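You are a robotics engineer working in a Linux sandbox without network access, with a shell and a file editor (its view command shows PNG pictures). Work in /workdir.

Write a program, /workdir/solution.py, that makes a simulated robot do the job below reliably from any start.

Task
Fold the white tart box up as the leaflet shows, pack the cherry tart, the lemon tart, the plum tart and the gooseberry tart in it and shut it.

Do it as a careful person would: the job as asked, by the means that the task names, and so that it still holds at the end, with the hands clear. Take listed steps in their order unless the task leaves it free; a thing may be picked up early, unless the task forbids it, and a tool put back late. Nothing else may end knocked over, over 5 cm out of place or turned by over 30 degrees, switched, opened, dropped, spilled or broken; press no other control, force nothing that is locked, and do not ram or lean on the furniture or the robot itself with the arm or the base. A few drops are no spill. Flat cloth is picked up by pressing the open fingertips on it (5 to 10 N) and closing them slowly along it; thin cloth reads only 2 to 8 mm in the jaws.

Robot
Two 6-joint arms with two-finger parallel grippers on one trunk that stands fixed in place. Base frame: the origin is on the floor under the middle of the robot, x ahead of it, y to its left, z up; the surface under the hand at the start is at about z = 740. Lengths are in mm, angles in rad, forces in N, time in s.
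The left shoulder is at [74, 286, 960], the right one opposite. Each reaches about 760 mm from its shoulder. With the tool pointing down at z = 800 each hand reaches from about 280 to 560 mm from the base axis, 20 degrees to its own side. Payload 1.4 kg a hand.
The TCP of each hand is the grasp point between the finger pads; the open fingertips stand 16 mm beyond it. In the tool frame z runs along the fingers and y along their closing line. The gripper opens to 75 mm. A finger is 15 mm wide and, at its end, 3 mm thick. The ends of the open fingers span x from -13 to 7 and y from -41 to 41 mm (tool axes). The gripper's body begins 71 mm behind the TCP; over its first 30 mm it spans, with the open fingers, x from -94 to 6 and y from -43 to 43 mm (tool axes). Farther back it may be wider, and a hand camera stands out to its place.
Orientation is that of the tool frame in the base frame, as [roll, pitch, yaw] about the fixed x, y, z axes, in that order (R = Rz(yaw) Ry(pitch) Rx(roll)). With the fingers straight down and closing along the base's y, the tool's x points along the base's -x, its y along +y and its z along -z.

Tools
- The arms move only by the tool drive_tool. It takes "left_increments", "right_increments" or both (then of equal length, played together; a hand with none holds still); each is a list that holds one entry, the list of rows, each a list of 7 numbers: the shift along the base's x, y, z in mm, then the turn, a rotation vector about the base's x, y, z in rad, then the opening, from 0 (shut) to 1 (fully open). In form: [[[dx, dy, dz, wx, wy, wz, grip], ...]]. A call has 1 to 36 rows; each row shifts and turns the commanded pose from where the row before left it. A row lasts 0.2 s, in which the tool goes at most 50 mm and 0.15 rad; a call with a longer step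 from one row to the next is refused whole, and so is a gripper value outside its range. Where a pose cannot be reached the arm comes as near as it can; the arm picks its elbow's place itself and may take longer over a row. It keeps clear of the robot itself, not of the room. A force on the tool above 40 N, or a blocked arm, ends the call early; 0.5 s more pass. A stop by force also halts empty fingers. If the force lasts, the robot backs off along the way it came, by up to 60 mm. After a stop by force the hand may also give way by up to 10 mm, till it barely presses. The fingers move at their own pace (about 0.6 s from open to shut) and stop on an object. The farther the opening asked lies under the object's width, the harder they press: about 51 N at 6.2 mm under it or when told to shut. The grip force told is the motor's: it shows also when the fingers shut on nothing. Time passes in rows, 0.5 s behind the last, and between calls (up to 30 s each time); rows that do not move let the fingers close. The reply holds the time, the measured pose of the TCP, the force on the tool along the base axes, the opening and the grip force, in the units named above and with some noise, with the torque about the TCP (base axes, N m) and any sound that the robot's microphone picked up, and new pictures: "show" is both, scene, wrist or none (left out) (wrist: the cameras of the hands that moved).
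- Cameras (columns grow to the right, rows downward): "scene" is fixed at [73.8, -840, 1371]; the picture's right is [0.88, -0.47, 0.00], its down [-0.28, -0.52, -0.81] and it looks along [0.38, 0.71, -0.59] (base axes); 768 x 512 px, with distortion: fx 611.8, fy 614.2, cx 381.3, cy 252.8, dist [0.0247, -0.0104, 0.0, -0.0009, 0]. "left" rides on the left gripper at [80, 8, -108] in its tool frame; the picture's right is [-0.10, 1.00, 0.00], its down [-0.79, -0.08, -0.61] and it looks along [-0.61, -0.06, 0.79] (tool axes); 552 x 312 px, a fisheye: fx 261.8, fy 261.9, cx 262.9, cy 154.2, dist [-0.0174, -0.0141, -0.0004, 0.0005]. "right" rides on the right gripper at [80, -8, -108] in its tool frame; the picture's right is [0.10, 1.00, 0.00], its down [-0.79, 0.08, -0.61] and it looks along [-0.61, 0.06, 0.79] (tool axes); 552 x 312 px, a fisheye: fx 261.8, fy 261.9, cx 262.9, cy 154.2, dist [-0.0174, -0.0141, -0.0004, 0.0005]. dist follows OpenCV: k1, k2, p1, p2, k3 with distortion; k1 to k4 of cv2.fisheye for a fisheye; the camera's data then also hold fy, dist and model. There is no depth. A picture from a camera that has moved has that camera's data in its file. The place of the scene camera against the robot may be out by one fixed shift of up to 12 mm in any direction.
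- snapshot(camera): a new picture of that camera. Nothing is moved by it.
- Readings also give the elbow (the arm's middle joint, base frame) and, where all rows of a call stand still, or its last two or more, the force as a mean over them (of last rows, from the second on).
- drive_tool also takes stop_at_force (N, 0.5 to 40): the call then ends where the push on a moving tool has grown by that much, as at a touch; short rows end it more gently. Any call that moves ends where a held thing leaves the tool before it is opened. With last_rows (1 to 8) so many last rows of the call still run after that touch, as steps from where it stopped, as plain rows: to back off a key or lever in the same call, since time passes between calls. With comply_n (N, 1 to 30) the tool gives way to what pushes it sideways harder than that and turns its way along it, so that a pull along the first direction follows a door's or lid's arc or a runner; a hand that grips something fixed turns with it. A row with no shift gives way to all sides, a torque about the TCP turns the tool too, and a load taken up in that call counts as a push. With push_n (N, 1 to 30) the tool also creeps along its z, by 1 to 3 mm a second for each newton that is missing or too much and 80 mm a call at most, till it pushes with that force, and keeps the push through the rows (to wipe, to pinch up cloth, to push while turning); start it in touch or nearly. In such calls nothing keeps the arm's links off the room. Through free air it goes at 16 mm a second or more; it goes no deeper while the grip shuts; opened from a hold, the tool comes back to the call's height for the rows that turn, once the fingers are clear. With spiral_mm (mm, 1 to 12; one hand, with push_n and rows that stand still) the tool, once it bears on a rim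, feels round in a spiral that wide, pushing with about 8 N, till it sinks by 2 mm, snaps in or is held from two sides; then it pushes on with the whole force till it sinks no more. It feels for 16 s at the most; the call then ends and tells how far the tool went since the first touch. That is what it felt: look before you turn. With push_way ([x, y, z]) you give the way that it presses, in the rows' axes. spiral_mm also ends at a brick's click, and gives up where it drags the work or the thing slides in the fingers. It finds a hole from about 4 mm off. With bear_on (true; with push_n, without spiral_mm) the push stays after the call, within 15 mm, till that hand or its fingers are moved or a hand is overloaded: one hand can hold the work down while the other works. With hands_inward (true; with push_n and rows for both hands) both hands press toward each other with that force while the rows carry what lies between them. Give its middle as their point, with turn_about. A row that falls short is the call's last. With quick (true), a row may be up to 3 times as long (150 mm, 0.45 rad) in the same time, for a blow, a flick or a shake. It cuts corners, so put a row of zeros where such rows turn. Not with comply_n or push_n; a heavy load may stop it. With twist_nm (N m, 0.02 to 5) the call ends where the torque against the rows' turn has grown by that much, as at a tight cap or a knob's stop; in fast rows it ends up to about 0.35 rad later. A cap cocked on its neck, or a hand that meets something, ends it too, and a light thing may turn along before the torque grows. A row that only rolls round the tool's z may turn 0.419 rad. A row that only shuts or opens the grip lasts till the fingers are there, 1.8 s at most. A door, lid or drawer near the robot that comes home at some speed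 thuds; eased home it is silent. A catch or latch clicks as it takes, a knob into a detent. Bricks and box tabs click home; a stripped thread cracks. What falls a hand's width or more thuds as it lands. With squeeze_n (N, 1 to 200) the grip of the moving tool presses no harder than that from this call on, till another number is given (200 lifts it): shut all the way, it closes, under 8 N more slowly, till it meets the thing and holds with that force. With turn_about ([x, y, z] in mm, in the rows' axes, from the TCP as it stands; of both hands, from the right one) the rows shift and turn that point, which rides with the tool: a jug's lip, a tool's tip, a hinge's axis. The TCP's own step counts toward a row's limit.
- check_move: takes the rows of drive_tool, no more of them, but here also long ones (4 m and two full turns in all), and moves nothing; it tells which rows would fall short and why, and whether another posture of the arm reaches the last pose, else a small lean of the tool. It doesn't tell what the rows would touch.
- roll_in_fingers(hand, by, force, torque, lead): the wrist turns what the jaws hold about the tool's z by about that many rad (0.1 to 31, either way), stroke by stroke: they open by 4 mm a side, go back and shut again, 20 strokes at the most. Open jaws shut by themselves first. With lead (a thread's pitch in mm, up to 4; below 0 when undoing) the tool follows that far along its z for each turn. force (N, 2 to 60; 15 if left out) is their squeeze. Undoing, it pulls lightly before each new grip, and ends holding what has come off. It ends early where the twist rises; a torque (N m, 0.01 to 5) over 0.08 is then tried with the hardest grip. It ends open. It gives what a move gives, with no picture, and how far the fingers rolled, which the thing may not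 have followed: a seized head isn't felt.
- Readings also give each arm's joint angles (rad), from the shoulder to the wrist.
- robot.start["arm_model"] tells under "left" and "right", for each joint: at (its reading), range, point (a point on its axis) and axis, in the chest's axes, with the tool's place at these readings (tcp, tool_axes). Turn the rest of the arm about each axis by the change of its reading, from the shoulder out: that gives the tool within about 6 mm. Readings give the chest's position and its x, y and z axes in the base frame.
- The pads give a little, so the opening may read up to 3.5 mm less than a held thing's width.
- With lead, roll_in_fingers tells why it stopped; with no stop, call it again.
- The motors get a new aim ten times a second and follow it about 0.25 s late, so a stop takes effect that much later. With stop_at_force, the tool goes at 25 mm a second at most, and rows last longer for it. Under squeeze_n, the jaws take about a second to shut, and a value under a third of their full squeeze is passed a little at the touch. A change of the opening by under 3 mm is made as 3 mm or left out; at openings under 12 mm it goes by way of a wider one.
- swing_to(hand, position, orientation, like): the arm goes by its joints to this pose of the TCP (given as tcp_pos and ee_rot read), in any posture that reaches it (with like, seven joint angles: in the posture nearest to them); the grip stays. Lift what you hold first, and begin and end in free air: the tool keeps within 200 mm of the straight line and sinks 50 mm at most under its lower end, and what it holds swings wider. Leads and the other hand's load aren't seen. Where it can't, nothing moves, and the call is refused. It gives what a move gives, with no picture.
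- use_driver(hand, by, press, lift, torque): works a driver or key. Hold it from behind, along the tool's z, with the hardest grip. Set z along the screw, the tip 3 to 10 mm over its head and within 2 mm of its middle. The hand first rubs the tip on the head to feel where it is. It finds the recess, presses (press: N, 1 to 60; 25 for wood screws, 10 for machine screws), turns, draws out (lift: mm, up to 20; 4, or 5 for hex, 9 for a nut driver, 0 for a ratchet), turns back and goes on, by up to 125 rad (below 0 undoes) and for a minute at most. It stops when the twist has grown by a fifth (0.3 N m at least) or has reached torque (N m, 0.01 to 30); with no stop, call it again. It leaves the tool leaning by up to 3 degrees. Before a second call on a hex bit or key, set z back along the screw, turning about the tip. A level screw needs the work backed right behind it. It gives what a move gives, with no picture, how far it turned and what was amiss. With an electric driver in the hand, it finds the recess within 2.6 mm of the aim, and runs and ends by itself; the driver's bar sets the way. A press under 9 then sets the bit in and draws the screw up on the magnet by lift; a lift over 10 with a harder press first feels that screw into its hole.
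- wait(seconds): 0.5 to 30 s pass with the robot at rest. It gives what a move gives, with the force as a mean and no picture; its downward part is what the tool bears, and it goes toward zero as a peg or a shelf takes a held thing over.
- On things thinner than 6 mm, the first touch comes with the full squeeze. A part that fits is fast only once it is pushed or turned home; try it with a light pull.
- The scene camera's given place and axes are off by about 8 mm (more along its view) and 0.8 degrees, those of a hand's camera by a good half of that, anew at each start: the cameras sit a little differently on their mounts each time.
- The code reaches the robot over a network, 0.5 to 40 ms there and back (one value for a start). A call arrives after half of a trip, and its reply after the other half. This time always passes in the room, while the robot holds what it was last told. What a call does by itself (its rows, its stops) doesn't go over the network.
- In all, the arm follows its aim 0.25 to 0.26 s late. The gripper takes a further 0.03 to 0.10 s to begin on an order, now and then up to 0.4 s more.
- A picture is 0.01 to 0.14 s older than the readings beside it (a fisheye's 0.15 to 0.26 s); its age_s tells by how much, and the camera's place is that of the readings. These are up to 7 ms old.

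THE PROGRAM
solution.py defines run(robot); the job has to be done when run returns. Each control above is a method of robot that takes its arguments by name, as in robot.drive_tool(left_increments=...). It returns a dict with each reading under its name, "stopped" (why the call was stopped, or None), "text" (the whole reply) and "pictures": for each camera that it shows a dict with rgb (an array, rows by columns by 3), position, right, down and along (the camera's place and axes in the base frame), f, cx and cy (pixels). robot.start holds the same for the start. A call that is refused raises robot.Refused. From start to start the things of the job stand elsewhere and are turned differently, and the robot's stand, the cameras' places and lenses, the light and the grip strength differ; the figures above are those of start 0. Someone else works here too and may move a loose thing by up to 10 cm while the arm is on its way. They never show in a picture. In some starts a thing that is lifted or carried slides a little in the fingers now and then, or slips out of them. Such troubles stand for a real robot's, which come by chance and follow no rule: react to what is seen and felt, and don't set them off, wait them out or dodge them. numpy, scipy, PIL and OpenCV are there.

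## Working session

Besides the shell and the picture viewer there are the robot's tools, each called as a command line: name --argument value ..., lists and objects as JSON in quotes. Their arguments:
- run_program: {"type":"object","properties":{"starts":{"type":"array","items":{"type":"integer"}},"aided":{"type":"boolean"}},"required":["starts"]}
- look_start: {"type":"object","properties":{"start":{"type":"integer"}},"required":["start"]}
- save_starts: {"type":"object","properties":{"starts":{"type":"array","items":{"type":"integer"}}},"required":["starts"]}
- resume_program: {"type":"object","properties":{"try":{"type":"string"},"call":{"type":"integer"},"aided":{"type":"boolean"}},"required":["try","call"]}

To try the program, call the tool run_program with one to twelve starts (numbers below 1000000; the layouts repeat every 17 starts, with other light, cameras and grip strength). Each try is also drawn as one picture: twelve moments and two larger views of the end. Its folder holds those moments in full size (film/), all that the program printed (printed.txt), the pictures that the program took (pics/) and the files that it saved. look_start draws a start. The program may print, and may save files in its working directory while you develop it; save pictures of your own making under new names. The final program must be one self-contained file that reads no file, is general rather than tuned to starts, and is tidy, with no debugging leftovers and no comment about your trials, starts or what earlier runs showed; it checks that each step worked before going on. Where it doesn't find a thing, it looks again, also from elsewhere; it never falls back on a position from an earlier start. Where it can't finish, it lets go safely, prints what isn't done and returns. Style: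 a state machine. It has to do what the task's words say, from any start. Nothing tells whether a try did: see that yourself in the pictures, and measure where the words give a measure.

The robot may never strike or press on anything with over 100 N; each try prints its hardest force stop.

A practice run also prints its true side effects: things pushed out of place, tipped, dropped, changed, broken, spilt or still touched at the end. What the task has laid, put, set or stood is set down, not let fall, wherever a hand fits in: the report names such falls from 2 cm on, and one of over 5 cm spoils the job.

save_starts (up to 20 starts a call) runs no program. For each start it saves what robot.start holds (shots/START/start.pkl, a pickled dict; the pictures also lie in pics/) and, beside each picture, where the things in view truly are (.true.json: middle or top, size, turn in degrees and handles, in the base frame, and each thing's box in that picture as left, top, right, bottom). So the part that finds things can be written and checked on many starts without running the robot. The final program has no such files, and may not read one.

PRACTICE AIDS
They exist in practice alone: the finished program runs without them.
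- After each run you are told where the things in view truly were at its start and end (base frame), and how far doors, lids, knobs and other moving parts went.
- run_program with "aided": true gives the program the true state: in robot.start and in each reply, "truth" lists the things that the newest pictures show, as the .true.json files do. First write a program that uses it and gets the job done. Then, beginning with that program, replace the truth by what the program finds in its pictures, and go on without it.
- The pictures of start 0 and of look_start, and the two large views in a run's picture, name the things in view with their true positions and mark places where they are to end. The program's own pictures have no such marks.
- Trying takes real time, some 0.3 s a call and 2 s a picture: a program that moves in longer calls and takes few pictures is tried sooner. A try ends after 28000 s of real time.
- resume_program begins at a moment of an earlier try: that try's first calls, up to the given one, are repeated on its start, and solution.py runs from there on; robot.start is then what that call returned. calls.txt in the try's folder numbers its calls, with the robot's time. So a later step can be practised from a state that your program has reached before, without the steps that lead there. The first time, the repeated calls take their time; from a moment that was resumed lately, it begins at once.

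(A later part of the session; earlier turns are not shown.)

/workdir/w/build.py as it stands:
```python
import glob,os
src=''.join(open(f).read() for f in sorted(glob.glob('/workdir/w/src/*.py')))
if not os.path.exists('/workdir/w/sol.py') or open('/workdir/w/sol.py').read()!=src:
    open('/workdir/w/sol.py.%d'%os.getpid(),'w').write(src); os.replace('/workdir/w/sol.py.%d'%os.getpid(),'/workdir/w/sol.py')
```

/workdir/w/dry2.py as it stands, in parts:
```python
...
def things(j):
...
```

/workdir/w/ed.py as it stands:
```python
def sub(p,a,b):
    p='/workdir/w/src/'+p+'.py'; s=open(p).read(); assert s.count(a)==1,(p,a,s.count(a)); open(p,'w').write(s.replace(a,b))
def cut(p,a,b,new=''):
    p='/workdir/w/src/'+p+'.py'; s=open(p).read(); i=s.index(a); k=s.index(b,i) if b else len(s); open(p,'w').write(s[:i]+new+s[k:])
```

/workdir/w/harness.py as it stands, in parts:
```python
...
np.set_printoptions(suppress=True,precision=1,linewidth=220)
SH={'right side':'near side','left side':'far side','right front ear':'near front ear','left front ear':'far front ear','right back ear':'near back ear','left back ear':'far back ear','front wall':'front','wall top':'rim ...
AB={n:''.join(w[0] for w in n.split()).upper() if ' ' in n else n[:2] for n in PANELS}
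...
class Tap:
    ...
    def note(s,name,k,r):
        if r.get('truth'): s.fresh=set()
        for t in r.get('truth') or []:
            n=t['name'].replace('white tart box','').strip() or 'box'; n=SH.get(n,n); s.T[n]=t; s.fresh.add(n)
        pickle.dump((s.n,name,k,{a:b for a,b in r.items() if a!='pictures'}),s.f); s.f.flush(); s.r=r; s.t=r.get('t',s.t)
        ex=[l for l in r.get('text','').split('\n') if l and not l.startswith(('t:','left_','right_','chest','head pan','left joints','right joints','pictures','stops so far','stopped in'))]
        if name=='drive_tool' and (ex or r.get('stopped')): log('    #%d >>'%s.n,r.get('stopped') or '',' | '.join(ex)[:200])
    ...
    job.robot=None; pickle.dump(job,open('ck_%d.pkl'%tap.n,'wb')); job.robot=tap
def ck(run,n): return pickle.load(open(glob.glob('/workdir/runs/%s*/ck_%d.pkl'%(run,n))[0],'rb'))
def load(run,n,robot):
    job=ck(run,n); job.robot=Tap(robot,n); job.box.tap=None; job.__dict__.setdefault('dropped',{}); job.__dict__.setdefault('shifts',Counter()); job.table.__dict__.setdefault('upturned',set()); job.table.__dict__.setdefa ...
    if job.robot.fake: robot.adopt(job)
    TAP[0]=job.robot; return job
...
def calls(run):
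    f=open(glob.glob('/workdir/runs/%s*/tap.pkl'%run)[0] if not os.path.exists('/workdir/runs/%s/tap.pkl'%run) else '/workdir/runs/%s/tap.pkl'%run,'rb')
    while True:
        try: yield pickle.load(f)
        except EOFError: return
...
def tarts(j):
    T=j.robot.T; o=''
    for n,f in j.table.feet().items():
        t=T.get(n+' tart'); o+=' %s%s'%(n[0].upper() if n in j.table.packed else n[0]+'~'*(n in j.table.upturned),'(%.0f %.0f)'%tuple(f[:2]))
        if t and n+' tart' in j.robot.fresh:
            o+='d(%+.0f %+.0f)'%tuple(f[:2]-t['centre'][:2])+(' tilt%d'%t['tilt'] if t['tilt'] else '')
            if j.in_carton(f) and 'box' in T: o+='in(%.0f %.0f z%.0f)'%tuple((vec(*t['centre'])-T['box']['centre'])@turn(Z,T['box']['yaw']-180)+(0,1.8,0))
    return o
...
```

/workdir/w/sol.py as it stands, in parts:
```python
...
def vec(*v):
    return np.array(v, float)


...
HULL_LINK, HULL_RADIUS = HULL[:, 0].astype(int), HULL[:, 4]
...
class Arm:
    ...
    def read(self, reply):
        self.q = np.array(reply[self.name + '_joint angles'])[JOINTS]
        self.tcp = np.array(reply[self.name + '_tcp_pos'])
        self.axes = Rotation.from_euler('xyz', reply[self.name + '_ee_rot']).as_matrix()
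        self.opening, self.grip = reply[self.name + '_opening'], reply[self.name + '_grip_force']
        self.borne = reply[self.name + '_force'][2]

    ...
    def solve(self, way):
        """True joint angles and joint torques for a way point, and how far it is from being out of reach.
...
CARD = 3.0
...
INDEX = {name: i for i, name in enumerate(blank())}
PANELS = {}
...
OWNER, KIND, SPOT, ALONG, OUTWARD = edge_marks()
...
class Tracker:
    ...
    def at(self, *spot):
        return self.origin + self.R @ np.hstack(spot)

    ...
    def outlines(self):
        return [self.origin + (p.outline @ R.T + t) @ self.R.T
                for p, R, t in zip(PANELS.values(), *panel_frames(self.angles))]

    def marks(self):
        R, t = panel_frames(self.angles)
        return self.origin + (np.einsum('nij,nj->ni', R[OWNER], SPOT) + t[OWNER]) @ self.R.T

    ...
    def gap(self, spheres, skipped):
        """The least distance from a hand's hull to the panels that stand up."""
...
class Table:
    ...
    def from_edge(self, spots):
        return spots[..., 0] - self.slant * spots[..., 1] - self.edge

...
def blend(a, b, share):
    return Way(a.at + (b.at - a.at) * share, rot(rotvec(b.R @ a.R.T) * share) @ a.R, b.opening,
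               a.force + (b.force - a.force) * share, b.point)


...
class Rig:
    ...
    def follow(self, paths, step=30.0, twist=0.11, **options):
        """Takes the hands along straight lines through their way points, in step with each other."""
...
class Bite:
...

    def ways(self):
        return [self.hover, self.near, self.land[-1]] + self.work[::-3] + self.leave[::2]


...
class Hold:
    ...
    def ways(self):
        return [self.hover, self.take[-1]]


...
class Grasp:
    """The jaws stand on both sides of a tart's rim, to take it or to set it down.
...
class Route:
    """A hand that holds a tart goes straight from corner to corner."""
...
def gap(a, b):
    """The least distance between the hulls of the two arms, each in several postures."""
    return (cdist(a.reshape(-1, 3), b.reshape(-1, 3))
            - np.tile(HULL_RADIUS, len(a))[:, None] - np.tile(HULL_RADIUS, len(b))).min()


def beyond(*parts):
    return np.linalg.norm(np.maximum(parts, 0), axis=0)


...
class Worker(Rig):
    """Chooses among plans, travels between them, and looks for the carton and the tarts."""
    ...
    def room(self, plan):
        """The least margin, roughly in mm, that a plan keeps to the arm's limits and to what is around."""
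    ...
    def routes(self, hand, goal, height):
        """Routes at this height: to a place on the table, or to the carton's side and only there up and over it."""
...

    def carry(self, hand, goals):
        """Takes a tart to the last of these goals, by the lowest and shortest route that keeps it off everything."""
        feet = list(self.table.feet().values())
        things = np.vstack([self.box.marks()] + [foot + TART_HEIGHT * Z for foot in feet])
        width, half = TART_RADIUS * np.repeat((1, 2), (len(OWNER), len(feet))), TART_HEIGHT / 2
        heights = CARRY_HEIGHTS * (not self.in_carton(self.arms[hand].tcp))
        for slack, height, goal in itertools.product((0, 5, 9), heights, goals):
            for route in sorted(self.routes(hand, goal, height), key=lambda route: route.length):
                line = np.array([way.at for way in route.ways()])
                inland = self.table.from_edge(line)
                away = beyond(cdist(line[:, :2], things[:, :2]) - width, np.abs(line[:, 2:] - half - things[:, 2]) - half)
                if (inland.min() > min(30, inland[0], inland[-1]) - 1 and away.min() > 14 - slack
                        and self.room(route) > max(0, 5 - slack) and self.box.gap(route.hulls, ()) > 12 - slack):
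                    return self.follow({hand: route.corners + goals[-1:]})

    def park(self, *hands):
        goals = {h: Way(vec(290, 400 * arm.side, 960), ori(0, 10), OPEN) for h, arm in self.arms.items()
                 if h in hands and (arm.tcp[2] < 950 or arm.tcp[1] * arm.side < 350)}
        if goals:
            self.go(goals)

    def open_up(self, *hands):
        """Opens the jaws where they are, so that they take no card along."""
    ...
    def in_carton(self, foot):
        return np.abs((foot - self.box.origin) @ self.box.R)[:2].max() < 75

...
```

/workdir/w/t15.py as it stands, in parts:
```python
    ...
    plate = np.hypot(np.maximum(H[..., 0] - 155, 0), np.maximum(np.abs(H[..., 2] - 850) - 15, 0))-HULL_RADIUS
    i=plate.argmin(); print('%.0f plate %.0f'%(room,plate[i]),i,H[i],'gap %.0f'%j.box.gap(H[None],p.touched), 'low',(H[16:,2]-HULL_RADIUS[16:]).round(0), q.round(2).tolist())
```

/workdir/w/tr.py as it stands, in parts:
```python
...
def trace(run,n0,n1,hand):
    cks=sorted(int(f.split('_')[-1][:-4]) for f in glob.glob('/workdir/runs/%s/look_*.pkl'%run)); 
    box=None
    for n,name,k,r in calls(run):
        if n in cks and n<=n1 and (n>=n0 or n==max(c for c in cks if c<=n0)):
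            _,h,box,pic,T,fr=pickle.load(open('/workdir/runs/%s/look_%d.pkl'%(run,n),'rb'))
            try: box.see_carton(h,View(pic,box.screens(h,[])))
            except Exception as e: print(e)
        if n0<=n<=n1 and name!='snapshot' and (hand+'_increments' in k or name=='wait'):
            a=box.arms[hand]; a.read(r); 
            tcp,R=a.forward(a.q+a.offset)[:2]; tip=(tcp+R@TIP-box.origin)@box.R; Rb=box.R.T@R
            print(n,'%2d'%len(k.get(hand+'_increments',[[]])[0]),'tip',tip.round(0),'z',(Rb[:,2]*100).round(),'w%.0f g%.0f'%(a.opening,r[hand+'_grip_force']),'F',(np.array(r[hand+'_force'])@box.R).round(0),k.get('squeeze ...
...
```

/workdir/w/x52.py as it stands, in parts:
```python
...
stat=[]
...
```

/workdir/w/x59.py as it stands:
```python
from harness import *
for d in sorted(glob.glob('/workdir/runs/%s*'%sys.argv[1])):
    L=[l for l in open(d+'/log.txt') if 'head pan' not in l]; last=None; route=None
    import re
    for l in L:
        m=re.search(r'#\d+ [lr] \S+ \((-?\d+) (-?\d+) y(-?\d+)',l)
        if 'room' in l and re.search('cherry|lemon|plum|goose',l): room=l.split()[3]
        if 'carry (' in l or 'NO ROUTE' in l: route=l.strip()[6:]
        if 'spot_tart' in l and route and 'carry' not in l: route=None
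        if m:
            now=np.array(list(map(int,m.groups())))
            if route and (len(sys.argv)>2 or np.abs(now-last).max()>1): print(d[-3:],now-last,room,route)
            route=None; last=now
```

```bash
cd /workdir/w; export OMP_NUM_THREADS=1 OPENBLAS_NUM_THREADS=1; sed -i "s/if 'room' in l and/if l.startswith('    room') and/" x59.py; python x59.py 119 all | grep right | tail -n +9; echo; python x59.py 119 | grep left; python x59.py 112; python x59.py 111; cat > x60.py <<'E'
from harness import *
run,n0=sys.argv[1],int(sys.argv[2]); name=sys.argv[3]; yaw=float(sys.argv[4]); slot=eval(sys.argv[5])
cks=sorted(int(x.split('ck_')[1][:-4]) for x in glob.glob('/workdir/runs/'+run+'/ck_*')); j=ck(run,[c for c in cks if c<=n0][-1])
_,hand,box,pic,T,fresh=pickle.load(open('/workdir/runs/%s/look_%d.pkl'%(run,n0),'rb'))
for n,nm,k,r in calls(run):
    if n<n0:
        for t in r.get('truth') or []: T[SH.get(t['name'].replace('white tart box','').strip(),'x')]=t
print({n:(T[n]['now'],round(box[n])) for n in ('back','lid','far wing','flap')}, 'est',box.origin,box.yaw,'true',T['box']['centre'],T['box']['yaw'])
print('far wing est',(box.outlines()[INDEX['far wing']]-box.origin)@box.R, box.outlines()[INDEX['far wing']].mean(0),'true mid',T['far wing']['centre'])
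j.box=box; j.table.box=box; j.arms=box.arms; arm=j.arms[hand]
foot=j.table.tarts.pop(name); foot=vec(*eval(sys.argv[6]),740)
take=Grasp(foot,name,hand,float(sys.argv[7]),5,75); put=Grasp(box.at(*slot,CARD),name,hand,yaw,5,64)
arm.aim=arm.solve(blend(take.down,take.near,0.7))[0]-arm.offset; arm.tcp=foot; got=[]
j.follow=lambda p,**k:got.append(p); sol.Worker.carry(j,hand,[put.near,put.hover]) if 0 else None
class R0: n=0
j.robot=R0; j.carry(hand,[put.near,put.hover])
route=Route(hand,got[0][hand][:-1]); j.room(route); marks=box.marks()
for w,h in zip(route.ways(),route.hulls):
    p=(w.at-box.origin)@box.R
    if p[1]>-200:
        D=cdist(h,marks)-HULL_RADIUS[:,None]; a,b=np.unravel_index(D.argmin(),D.shape)
        away=beyond(cdist([w.at[:2]],marks[:,:2])-26.5,np.abs(w.at[2]-10-marks[:,2])-10)[0]
        print(p,'yaw %.0f'%np.degrees(np.arctan2(-w.R[1,0],-w.R[0,0])),'hull %.0f s%d %s'%(D.min(),a,list(PANELS)[OWNER[b]]),'gap %.0f'%box.gap(h[None],()),'tart %.0f %s'%(away.min(),list(PANELS)[OWNER[away.argmin()]]))
E
python x60.py 119_start213 809 plum 48 "(-33,-38)" "(404,-429)" -21
```

```text
119 [-2  0 -1] (gooseberry,right,-28,5,64) (48 -517 48) (175 -250 48) (166 -94 48) (156 -97 118)
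{'back': (43.2, 44), 'lid': (12.9, 12), 'far wing': (86.1, 87), 'flap': (43.3, 43)} est [386.   12.7 739.5] 3.2328618437185135 true [370.0, 4.0, 741.0] -178.0
far wing est [[  77.5 -209.   166.2]
 [  80.1 -163.4  176.8]
 [  80.1 -115.2  105.3]
 [  79.5 -112.8   81.5]
 [  78.9 -113.8   67. ]
 [  78.4 -116.2   54.5]
 [  77.9 -120.5   46.6]
 [  77.5 -124.9   41.4]] [ 472.2 -117.1  831.9] true mid [454.0, -148.0, 858.0]
    carry (-7 -442 48) (180 -252 48) (191 -25 48) (124 -29 96) (-33 -38 96)Traceback (most recent call last):
  File "/workdir/w/x59.py", line 7, in <module>
    if l.startswith('    room') and re.search('cherry|lemon|plum|goose',l): room=l.split()[3]
                                                                                 ~~~~~~~~~^^^
IndexError: list index out of range
Traceback (most recent call last):
  File "/workdir/w/x59.py", line 7, in <module>
    if l.startswith('    room') and re.search('cherry|lemon|plum|goose',l): room=l.split()[3]
                                                                                 ~~~~~~~~~^^^
IndexError: list index out of range
Traceback (most recent call last):
  File "/workdir/w/x59.py", line 7, in <module>
    if l.startswith('    room') and re.search('cherry|lemon|plum|goose',l): room=l.split()[3]
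                                                                                 ~~~~~~~~~^^^
IndexError: list index out of range
Traceback (most recent call last):
  File "/workdir/w/x60.py", line 22, in <module>
    away=beyond(cdist([w.at[:2]],marks[:,:2])-26.5,np.abs(w.at[2]-10-marks[:,2])-10)[0]
         ~~~~~~^^^^^^^^^^^^^^^^^^^^^^^^^^^^^^^^^^^^^^^^^^^^^^^^^^^^^^^^^^^^^^^^^^^^^
  File "/workdir/w/sol.py", line 1502, in beyond
    return np.linalg.norm(np.maximum(parts, 0), axis=0)
                          ~~~~~~~~~~^^^^^^^^^^
ValueError: setting an array element with a sequence. The requested array has an inhomogeneous shape after 1 dimensions. The detected shape was (2,) + inhomogeneous part.
```

```bash
cd /workdir/w; export OMP_NUM_THREADS=1 OPENBLAS_NUM_THREADS=1; sed -i "s/room=l.split()\[3\]/room=l.split()[-1]/" x59.py; python x59.py 119 all | grep right | tail -n +9; echo; python x59.py 119 | grep left; python x59.py 112; python x59.py 111; sed -i 's/cdist(\[w.at\[:2\]\],marks\[:,:2\])-26.5,np.abs(w.at\[2\]-10-marks\[:,2\])-10)\[0\]/cdist([w.at[:2]],marks[:,:2])[0]-26.5,np.abs(w.at[2]-10-marks[:,2])-10)/' x60.py; python x60.py 119_start213 809 plum 48 "(-33,-38)" "(404,-429)" -21 | tail -n +10
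```

```text
213 [0 0 0] (plum,right,32,5,64) NO ROUTE
214 [0 0 0] (gooseberry,right,-30,50,75) (331 -414 48) (112 -556 48) (112 -556 56)
214 [0 0 0] (gooseberry,right,-45,30,64) (229 -473 48) (175 -250 48) (175 -90 48) (132 -74 96) (33 -38 96)
214 [0 0 0] (plum,right,45,5,64) (13 -436 48) (175 -250 48) (175 -20 48) (113 -25 96) (-33 -38 96)
215 [0 0 0] (plum,right,-25,5,64) (113 -408 48) (155 -251 48) (175 -20 48) (113 -6 96) (-33 26 96)
215 [-7 -1 -1] (gooseberry,right,50,5,64) (-30 -403 48) (165 -250 48) (175 -20 48) (113 -25 96) (-33 -38 96)
216 [-1  0 -1] (gooseberry,right,-32,5,64) (141 -528 86) (175 -250 86) (175 -90 86) (166 -94 96) (-33 26 96)
216 [0 0 0] (plum,right,43,5,64) (120 -420 49) (175 -250 49) (175 -20 49) (166 -25 96) (-33 -38 96)
217 [0 0 0] (gooseberry,right,135,5,64) (35 -453 49) (175 -250 49) (175 -90 49) (132 -74 96) (33 -38 96)
217 [0 0 0] (plum,right,-45,5,64) (-64 -508 49) (150 -250 49) (150 -20 49) (95 -6 96) (-33 26 96)
218 [0 0 0] (gooseberry,right,-43,30,64) (245 -328 48) (200 -250 48) (191 -94 48) (143 -77 96) (33 -38 96)
218 [0 0 0] (plum,right,47,18,64) (-18 -462 48) (175 -250 48) (157 -29 48) (120 -13 96) (33 26 96)
219 [0 0 0] (plum,right,-46,5,64) (129 -343 48) (225 -250 48) (207 -98 48) (135 -61 96) (-33 26 96)
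219 [0 0 0] (gooseberry,right,134,5,64) (-67 -435 49) (175 -250 49) (166 -94 49) (126 -77 96) (33 -38 96)
220 [0 0 0] (gooseberry,right,154,18,64) (196 -188 48) (157 -38 48) (148 -42 96) (-33 26 96)
220 [0 0 0] (plum,right,50,5,64) (-18 -413 48) (175 -250 48) (166 -24 48) (106 -28 96) (-33 -38 96)
221 [0 0 0] (gooseberry,right,-28,5,64) (77 -524 49) (175 -250 49) (175 -90 49) (113 -55 96) (-33 26 96)
221 [0 0 0] (plum,right,48,5,64) (-47 -437 49) (175 -250 49) (175 -20 49) (113 -25 96) (-33 -38 96)

119 [-2  0 -1] (gooseberry,right,-28,5,64) (48 -517 48) (175 -250 48) (166 -94 48) (156 -97 118)
119 [-2  0 -2] (gooseberry,right,-48,5,64) (96 -520 49) (175 -250 49) (166 -95 49) (166 -95 118)
    carry (-7 -442 48) (180 -252 48) (191 -25 48) (124 -29 96) (-33 -38 96)
[ 182.8 -194.8   48.5] yaw 99 hull 39 s13 far wing gap 41 tart 93 far wing
[ 183.7 -175.9   48.5] yaw 100 hull 30 s13 far wing gap 39 tart 87 far wing
[ 184.7 -157.    48.5] yaw 100 hull 24 s13 far wing gap 34 tart 83 far wing
[ 185.6 -138.1   48.5] yaw 100 hull 23 s13 far wing gap 32 tart 80 back
[ 186.5 -119.1   48.5] yaw 100 hull 28 s13 far wing gap 30 tart 79 back
[ 187.4 -100.2   48.5] yaw 101 hull 20 s13 far wing gap 29 tart 80 far back ear
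[188.3 -81.3  48.5] yaw 101 hull 19 s13 far wing gap 28 tart 80 far back ear
[189.2 -62.4  48.5] yaw 101 hull 29 s13 far wing gap 34 tart 81 far side
[190.2 -43.4  48.5] yaw 101 hull 40 s10 far side gap 44 tart 81 far side
[191.1 -24.5  48.5] yaw 102 hull 39 s10 far side gap 49 tart 82 far side
[191.1 -24.5  48.5] yaw 102 hull 39 s10 far side gap 49 tart 82 far side
[177.6 -25.3  58. ] yaw 99 hull 34 s10 far side gap 44 tart 69 far side
[164.2 -26.1  67.5] yaw 95 hull 29 s9 far side gap 39 tart 55 far side
[150.7 -26.9  77. ] yaw 92 hull 25 s18 far wing gap 25 tart 42 far side
[137.3 -27.7  86.5] yaw 89 hull 16 s18 far wing gap 16 tart 31 far side
[123.8 -28.6  96. ] yaw 85 hull 18 s18 far wing gap 17 tart 27 far side
[123.8 -28.6  96. ] yaw 85 hull 18 s18 far wing gap 17 tart 27 far side
[104.2 -29.7  96. ] yaw 81 hull 22 s8 far side gap 27 tart 22 far side
[ 84.6 -30.9  96. ] yaw 76 hull 35 s8 far side gap 45 tart 22 far side
[ 65.  -32.1  96. ] yaw 71 hull 36 s0 far side gap 46 tart 22 far side
[ 45.4 -33.3  96. ] yaw 66 hull 30 s0 far side gap 40 tart 25 far side
[ 25.8 -34.5  96. ] yaw 62 hull 35 s0 far side gap 45 tart 34 far back ear
[  6.2 -35.6  96. ] yaw 57 hull 36 s0 far back ear gap 43 tart 39 far back ear
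[-13.4 -36.8  96. ] yaw 53 hull 40 s0 far back ear gap 42 tart 36 near back ear
[-33. -38.  96.] yaw 48 hull 32 s8 near side gap 42 tart 31 near back ear
```

```bash
cd /workdir/w; export OMP_NUM_THREADS=1 OPENBLAS_NUM_THREADS=1; cat x52.py
```

```text
# routes of the carries, planned from saved states
from harness import *
import re,io,contextlib
LOG[0]=io.StringIO()
class R: n=0; T={}; fresh=set()
stat=[]
for d in sorted(sum((glob.glob('/workdir/runs/%s*'%p) for p in sys.argv[2:]),[])):
    run=d.split('/')[-1]
    for n in [int(x) for x in re.findall(r'#(\d+) t\d+ pack the tarts',open(d+'/log.txt').read())]:
        j=ck(run,n); j.robot=R; j.table.__dict__.setdefault('slant',0); tarts=j.table.tarts
        if not tarts or j.table.upturned: continue
        reach=lambda foot: min(np.linalg.norm(foot-arm.root) for arm in j.arms.values())
        name=max(tarts,key=lambda k:reach(tarts[k])); t0=time.time()
        try: take,put=j.accept(j.tart_moves(name,j.slots),14)
        except Upset: print(run,n,'no plan'); continue
        if not j.in_carton(put.foot): continue
        h=take.hand; a=j.arms[h]; w=take.down._replace(at=take.down.at+25*Z); a.aim=a.solve(w)[0]-a.offset; a.q=a.aim.copy(); a.tcp=w.at; a.holding=name; del tarts[name]
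        got=[]; j.follow=lambda p,**k: got.append(p[h])

        f=[c.cell_contents for c in Worker.carry.__closure__ if getattr(c.cell_contents,'__name__','')=='carry'][0]
        f(j,h,[put.near,put.hover])
        if not got: print(run,n,h,'NO ROUTE'); stat.append((h,0,0,0,0,1)); continue
        r=Route(h,got[0]); up=take.down.R.T@Z; W=r.ways()
        P=np.array([(w.at-j.box.origin)@j.box.R for w in W]); tilt=np.array([np.degrees(np.arccos(np.clip((w.R@up)[2],-1,1))) for w in W])
        out=np.abs(P[:,:2]).max(1)>60; high=out&(P[:,2]>60)
        stat.append((h,high.sum(),P[out,2].max(),tilt[high].max(),P[:,0].max(),0))
        if sys.argv[1]=='v': print(run[-3:],n,h[0],'pitch',take.variant[3],*['(%.0f %.0f %.0f t%.0f)'%(*(w.at-j.box.origin)@j.box.R,np.degrees(np.arccos(np.clip((w.R@up)[2],-1,1)))) for w in got[0][2:]],'high',high.sum(),'room %.0f %.1fs'%(j.room(r),time.time()-t0))
for h in HANDS:
    S=np.array([s[1:] for s in stat if s[0]==h]); print(h,len(S),'mean high rows, top, tilt, u',S[S[:,4]==0].mean(0)[:4],'max',S.max(0),'no route',S[:,4].sum())
```

```bash
cd /workdir/w; export OMP_NUM_THREADS=1 OPENBLAS_NUM_THREADS=1; python - <<'E'
s=open('x52.py').read()
s=s.replace("j.robot=R;","j.robot=R; j.shifts=Counter();").replace("w=take.down._replace(at=take.down.at+25*Z)","w=blend(take.down,take.near,0.7)")
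s=s.replace("stat.append((h,0,0,0,0,1))","stat.append((h,0,0,0,0,1,0,0,0))")
s=s.replace("        stat.append((h,high.sum(),P[out,2].max(),tilt[high].max(),P[:,0].max(),0))","        dt=time.time()-t0; j.room(r); stat.append((h,high.sum(),P[out,2].max(),tilt[high].max(),P[:,0].max(),0,j.box.gap(r.hulls,()),j.box.gap(r.hulls[-1:],()),dt))")
s=s.replace("'no route',S[:,4].sum())","'no route',S[:,4].sum(),'\\n gaps',np.sort(S[:,5]).round(),'\\n end gaps',np.sort(S[:,6]).round()[:10])")
open('x52.py','w').write(s)
from ed import *
cut('e_job','''        for slack, height, goal in itertools.product((0, 5, 9), heights, goals):''','''    def park(''','''        for slack, height, goal in itertools.product((0, 8, 16, 24), heights, goals):
            for route in sorted(self.routes(hand, goal, height), key=lambda route: route.length):
                line = np.array([way.at for way in route.ways()])
                inland = self.table.from_edge(line)
                away = beyond(cdist(line[:, :2], things[:, :2]) - width, np.abs(line[:, 2:] - half - things[:, 2]) - half)
                if (inland.min() > min(30, inland[0], inland[-1]) - 1 and away.min() > 16 - slack / 2
                        and self.room(route) > max(0, 5 - slack / 2)
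                        and self.box.gap(route.hulls, ()) > min(32 - slack, self.box.gap(route.hulls[[0, -1]], ()) - 2)):
                    return self.follow({hand: route.corners + goals[-1:]})

''')
E
time python x52.py q 119
```

```text
Still running in the background as job /tmp/bash_jobs.1000/3b16b3f3cd7c (pid 4605).
```

```bash
kill -- -$(cat /tmp/bash_jobs.1000/3b16b3f3cd7c/pid); cd /workdir/w; export OMP_NUM_THREADS=1 OPENBLAS_NUM_THREADS=1; python - <<'E'
from ed import *
cut('e_job','''    def carry(self, hand, goals):''','''    def park(''','''    def carry(self, hand, goals):
        """Takes a tart to the last of these goals, by the lowest and shortest route that keeps well off everything."""
        feet = list(self.table.feet().values())
        things = np.vstack([self.box.marks()] + [foot + TART_HEIGHT * Z for foot in feet])
        width, half = TART_RADIUS * np.repeat((1, 2), (len(OWNER), len(feet))), TART_HEIGHT / 2
        heights, most, best = CARRY_HEIGHTS * (not self.in_carton(self.arms[hand].tcp)), 4, None
        for route in (route for height in heights for goal in goals
                      for route in sorted(self.routes(hand, goal, height), key=lambda route: route.length)):
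            line = route.line()
            inland = self.table.from_edge(line)
            away = beyond(cdist(line[:, :2], things[:, :2]) - width, np.abs(line[:, 2:] - half - things[:, 2]) - half).min()
            if inland.min() > min(30, inland[0], inland[-1]) - 1 and 2 * away > most + 3:
                room = self.room(route)
                margin = room > 0 and min(2 * away, 15 + 3 * room, self.box.gap(route.hulls, ()))
                if margin > most + 3:
                    most, best = margin, route
            if most > 25:
                break
        if best:
            self.follow({hand: best.corners + goals[-1:]})

''')
sub('d_plan','''    def ways(self):
        return [blend(a, b, k / count)._replace(opening=OPEN)''','''    def line(self):
        return np.vstack([np.linspace(a.at, b.at, count + 1) for a, b, count in self.legs])

    def ways(self):
        return [blend(a, b, k / count)._replace(opening=OPEN)''')
E
grep -n "^def blend" -A8 src/*.py; timeout 500 python x52.py v 119_start213 119_start215 119_start216
```

```text
src/c_move.py:12:def blend(a, b, share):
src/c_move.py-13-    return Way(a.at + (b.at - a.at) * share, rot(rotvec(b.R @ a.R.T) * share) @ a.R, b.opening,
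src/c_move.py-14-               a.force + (b.force - a.force) * share, b.point)
src/c_move.py-15-
src/c_move.py-16-
src/c_move.py-17-def by_point(way, point):
src/c_move.py-18-    """The same way point, told by another spot of the tool."""
src/c_move.py-19-    return way._replace(at=way.at + way.R @ (point - way.point), point=point)
src/c_move.py-20-
213 721 r pitch 5 (200 -250 48 t8) (200 -20 48 t24) (191 -25 118 t24) (-37 28 143 t0) (-37 28 143 t0) high 11 room 8 9.1s
213 763 l pitch 5 (-0 150 48 t0) (10 113 96 t0) (33 26 96 t0) (37 28 143 t0) high 8 room 35 4.7s
213 797 r pitch 5 (190 -251 48 t4) (191 -25 48 t20) (182 -29 118 t20) (-36 -41 143 t0) (-36 -41 143 t0) high 11 room 7 8.9s
213 876 l pitch 18 (-0 150 49 t0) (-0 150 96 t0) (33 -38 96 t0) (22 -27 141 t0) high 8 room 36 1.7s
215 618 l pitch 30 (150 30 48 t0) (115 10 96 t0) (33 -38 96 t0) (15 -20 136 t0) high 8 room 35 2.7s
215 653 r pitch 5 (205 -251 48 t12) (225 -20 48 t32) (148 -6 96 t25) (-33 26 96 t0) (-37 28 143 t0) high 10 room 8 3.6s
215 691 l pitch 5 (0 150 48 t0) (10 113 96 t0) (33 26 96 t0) (36 29 143 t0) high 8 room 36 4.0s
215 700 r pitch 5 (200 -250 48 t12) (191 -24 48 t24) (123 -29 118 t17) (-36 -41 143 t0) (-36 -41 143 t0) high 9 room 12 8.4s
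215 741 l pitch 5 (0 150 48 t0) (10 113 96 t0) (33 26 96 t0) (36 29 143 t0) high 8 room 36 3.6s
216 683 l pitch 18 (90 150 49 t0) (90 150 96 t0) (33 26 96 t0) (20 18 141 t0) high 9 room 32 3.6s
216 715 r pitch 5 (215 -251 86 t4) (216 -94 86 t12) (141 -58 96 t9) (-33 26 96 t0) (-37 28 143 t0) high 38 room 7 21.3s
216 756 r pitch 5 (200 -250 49 t0) (200 -20 49 t16) (130 -25 96 t12) (-33 -38 96 t0) (-36 -41 143 t0) high 9 room 11 4.7s
216 796 l pitch 18 (-0 150 49 t0) (-0 150 96 t0) (33 -38 96 t0) (22 -27 141 t0) high 8 room 36 2.6s
left 7 mean high rows, top, tilt, u [ 8.1 96.   0.  88.8] max [  9.   96.    0.  243.2   0.   36.4  86.1   4.7] no route 0.0 
 gaps [32. 35. 35. 36. 36. 36. 36.] 
 end gaps [84. 84. 85. 85. 86. 86. 86.]
right 6 mean high rows, top, tilt, u [ 14.7 112.8  20.5 205.3] max [ 38.  131.8  29.8 225.    0.   29.7  85.2  21.2] no route 0.0 
 gaps [25. 26. 26. 27. 29. 30.] 
 end gaps [77. 79. 84. 85. 85. 85.]
```

```bash
cd /workdir/w; ls; ls src; wc -l src/*.py; head -c 600 ../solution.py; ps aux | grep -c python
```

```text
__pycache__
base.py
blank.png
build.py
cm.py
coll.pkl
d1.txt
d2.txt
dev.py
devrun.py
dr.py
dry.py
dry2.py
e1.py
e2.py
e_tmp.py
ed.py
f0.txt
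f1.txt
f2.py
feas.py
feas2.py
fitc.py
fitc2.out
fitc2.py
fitc3.py
fm.py
fr.py
fw.py
fw2.py
fw3.py
geo.py
harness.py
harness_old.py
hist.py
kin.py
leaf.png
lg.py
m.png
m1.png
m2.png
mont.py
o1.txt
o2.txt
o_old.txt
ops.py
ops2.py
ov.py
p1.py
p2.py
p3.py
pnp.pkl
pr.py
q1.pkl
q1.py
q2.py
r207.py
sol.py
src
src_old1
src_old10
src_old2
src_old3
src_old4
src_old5
src_old6
src_old7
src_old8
src_old9
t1.py
t10.py
t11.py
t12.py
t13.py
t14.py
t15.py
t16.py
t17.py
t18.py
t2.py
t20.py
t21.py
t22.py
t23.py
t3.py
t4.py
t5.py
t6.py
t7.py
t8.py
t9.py
top.py
tr.py
ts.py
ts2.py
ups.py
vis.py
x1.py
x10.py
x11.py
x12.py
x13.py
x14.py
x14_092.pkl
x14_093.pkl
x15.py
x16.py
x17.py
x2.py
x20.py
x21.py
x22.py
x23.py
x24.py
x25.py
x26.py
x27.py
x28.py
x29.py
x3.py
x30.py
x31.py
x32.py
x33.py
x34.py
x35.pkl
x35.py
x36.py
x37.py
x38.py
x38_103.pkl
x38_111.pkl
x39.py
x4.py
x40.py
x41.py
x42.py
x43.py
x44.py
x5.py
x50.py
x51.py
x52.py
x53.py
x54.py
x55.py
x56.py
x57.py
x58.py
x59.py
x6.py
x60.py
x7.py
x8.py
x9.py
a_arm.py
b_see.py
b_table.py
c_move.py
d_plan.py
e_job.py
f_steps.py
   229 src/a_arm.py
   498 src/b_see.py
   131 src/b_table.py
   121 src/c_move.py
   514 src/d_plan.py
   274 src/e_job.py
   607 src/f_steps.py
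  2374 total
import sys; sys.path.insert(0,'/workdir/w')
from harness import *
def run(robot):
    j=fresh(robot); j.work(); finish(j)
2
```

```bash
cd /workdir/w; diff -r src_old10 src | head -300
```

```text
diff -r src_old10/a_arm.py src/a_arm.py
77c77
< OPEN, TART_GAP, AJAR = 75.0, 43.0, 30.0
---
> OPEN, TART_GAP, AJAR = 75.0, 45.3, 30.0
diff -r src_old10/d_plan.py src/d_plan.py
455c455,458
<     """The jaws stand on both sides of a tart's rim, to take it or to set it down."""
---
>     """The jaws stand on both sides of a tart's rim, to take it or to set it down.
> 
>     A hand that points back at the robot comes and goes along its fingers, which keeps it off the robot's stand.
>     """
461c464,465
<         way = lambda up, back=0: Way(foot + (TART_HEIGHT + up) * Z - back * R[:, 2], R, opening, point=grip)
---
>         rise = Z if pitch > -20 else R[:, 2] / R[2, 2]
>         way = lambda up, back=0: Way(foot + TART_HEIGHT * Z + up * rise - back * R[:, 2], R, opening, point=grip)
489a494,496
> 
>     def line(self):
>         return np.vstack([np.linspace(a.at, b.at, count + 1) for a, b, count in self.legs])
diff -r src_old10/e_job.py src/e_job.py
129c129
<         """Takes a tart to the last of these goals, by the lowest and shortest route that keeps it off everything."""
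---
>         """Takes a tart to the last of these goals, by the lowest and shortest route that keeps well off everything."""
133,141c133,147
<         heights = CARRY_HEIGHTS * (not self.in_carton(self.arms[hand].tcp))
<         for slack, height, goal in itertools.product((0, 5, 9), heights, goals):
<             for route in sorted(self.routes(hand, goal, height), key=lambda route: route.length):
<                 line = np.array([way.at for way in route.ways()])
<                 inland = self.table.from_edge(line)
<                 away = beyond(cdist(line[:, :2], things[:, :2]) - width, np.abs(line[:, 2:] - half - things[:, 2]) - half)
<                 if (inland.min() > min(30, inland[0], inland[-1]) - 1 and away.min() > 14 - slack
<                         and self.room(route) > max(0, 5 - slack) and self.box.gap(route.hulls, ()) > 12 - slack):
<                     return self.follow({hand: route.corners + goals[-1:]})
---
>         heights, most, best = CARRY_HEIGHTS * (not self.in_carton(self.arms[hand].tcp)), 4, None
>         for route in (route for height in heights for goal in goals
>                       for route in sorted(self.routes(hand, goal, height), key=lambda route: route.length)):
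>             line = route.line()
>             inland = self.table.from_edge(line)
>             away = beyond(cdist(line[:, :2], things[:, :2]) - width, np.abs(line[:, 2:] - half - things[:, 2]) - half).min()
>             if inland.min() > min(30, inland[0], inland[-1]) - 1 and 2 * away > most + 3:
>                 room = self.room(route)
>                 margin = room > 0 and min(2 * away, 15 + 3 * room, self.box.gap(route.hulls, ()))
>                 if margin > most + 3:
>                     most, best = margin, route
>             if most > 25:
>                 break
>         if best:
>             self.follow({hand: best.corners + goals[-1:]})
diff -r src_old10/f_steps.py src/f_steps.py
25c25
<         self.grasp_pitch = 0
---
>         self.grasp_pitch, self.shifts = 0, Counter()
320,321c320,321
<         reach = np.linalg.norm((spots - arm.root)[:, :2], axis=1)
<         cost = np.linalg.norm(spots - foot, axis=1) + 2 * np.maximum(np.abs(reach - 400 - 1.5 * pitch) - 50, 0)
---
>         reach, easy = np.linalg.norm((spots - arm.root)[:, :2], axis=1), np.interp(pitch, (-28, 0, 60), (270, 400, 490))
>         cost = np.linalg.norm(spots - foot, axis=1) + 2 * np.maximum(np.abs(reach - easy) - 50, 0)
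333c333
<         A tart that takes a very slanted hand is only brought nearer.
---
>         A very slanted hand only brings a tart to a better place, and counts for less the oftener that was done.
336,337c336,338
<         arm = self.arms['left' if foot[1] > self.box.origin[1] else 'right']
<         for pitch in (5, 18, -12, 30, 40, 50, 58):
---
>         across = lambda arm: (self.box.origin - foot)[1] * arm.side
>         arms = sorted((arm for arm in self.arms.values() if across(arm) < 120), key=across)
>         for arm, pitch in itertools.product(arms, (5, 18, -12, 30, 40, 50, 58, -28)):
340,341c341,344
<             puts = self.ranked((places if pitch < 45 else self.asides)(name, arm, pitch)) if takes else []
<             yield [(min(takes[0][0], room), (takes[0][1], put)) for room, put in puts[:1]]
---
>             upright = -20 < pitch < 45
>             puts = self.ranked((places if upright else self.asides)(name, arm, pitch)) if takes else []
>             most = 40 if upright else max(1, 11 - 5 * self.shifts[name])
>             yield [(min(takes[0][0], room, most), (takes[0][1], put)) for room, put in puts[:1]]
374c377
<         self.follow({hand: [take.down._replace(at=take.down.at + 25 * Z)]}, step=12)
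---
>         self.follow({hand: [blend(take.down, take.near, 0.7)]}, step=12)
416a420
>             self.shifts[name] += 1
```

```bash
cd /workdir/w; export OMP_NUM_THREADS=1 OPENBLAS_NUM_THREADS=1; python build.py; (timeout 500 python dry2.py 8 > d1.txt 2>&1 &) ; timeout 500 python dry2.py 10 > d2.txt 2>&1; sleep 5; grep -hE "!call|NO PLAN|UPSET|Stopped|Error|dry done|NO ROUTE" d1.txt d2.txt | cut -c1-200 | head
```

```text
10 dry done 685 calls 5124 rows 37 s
```

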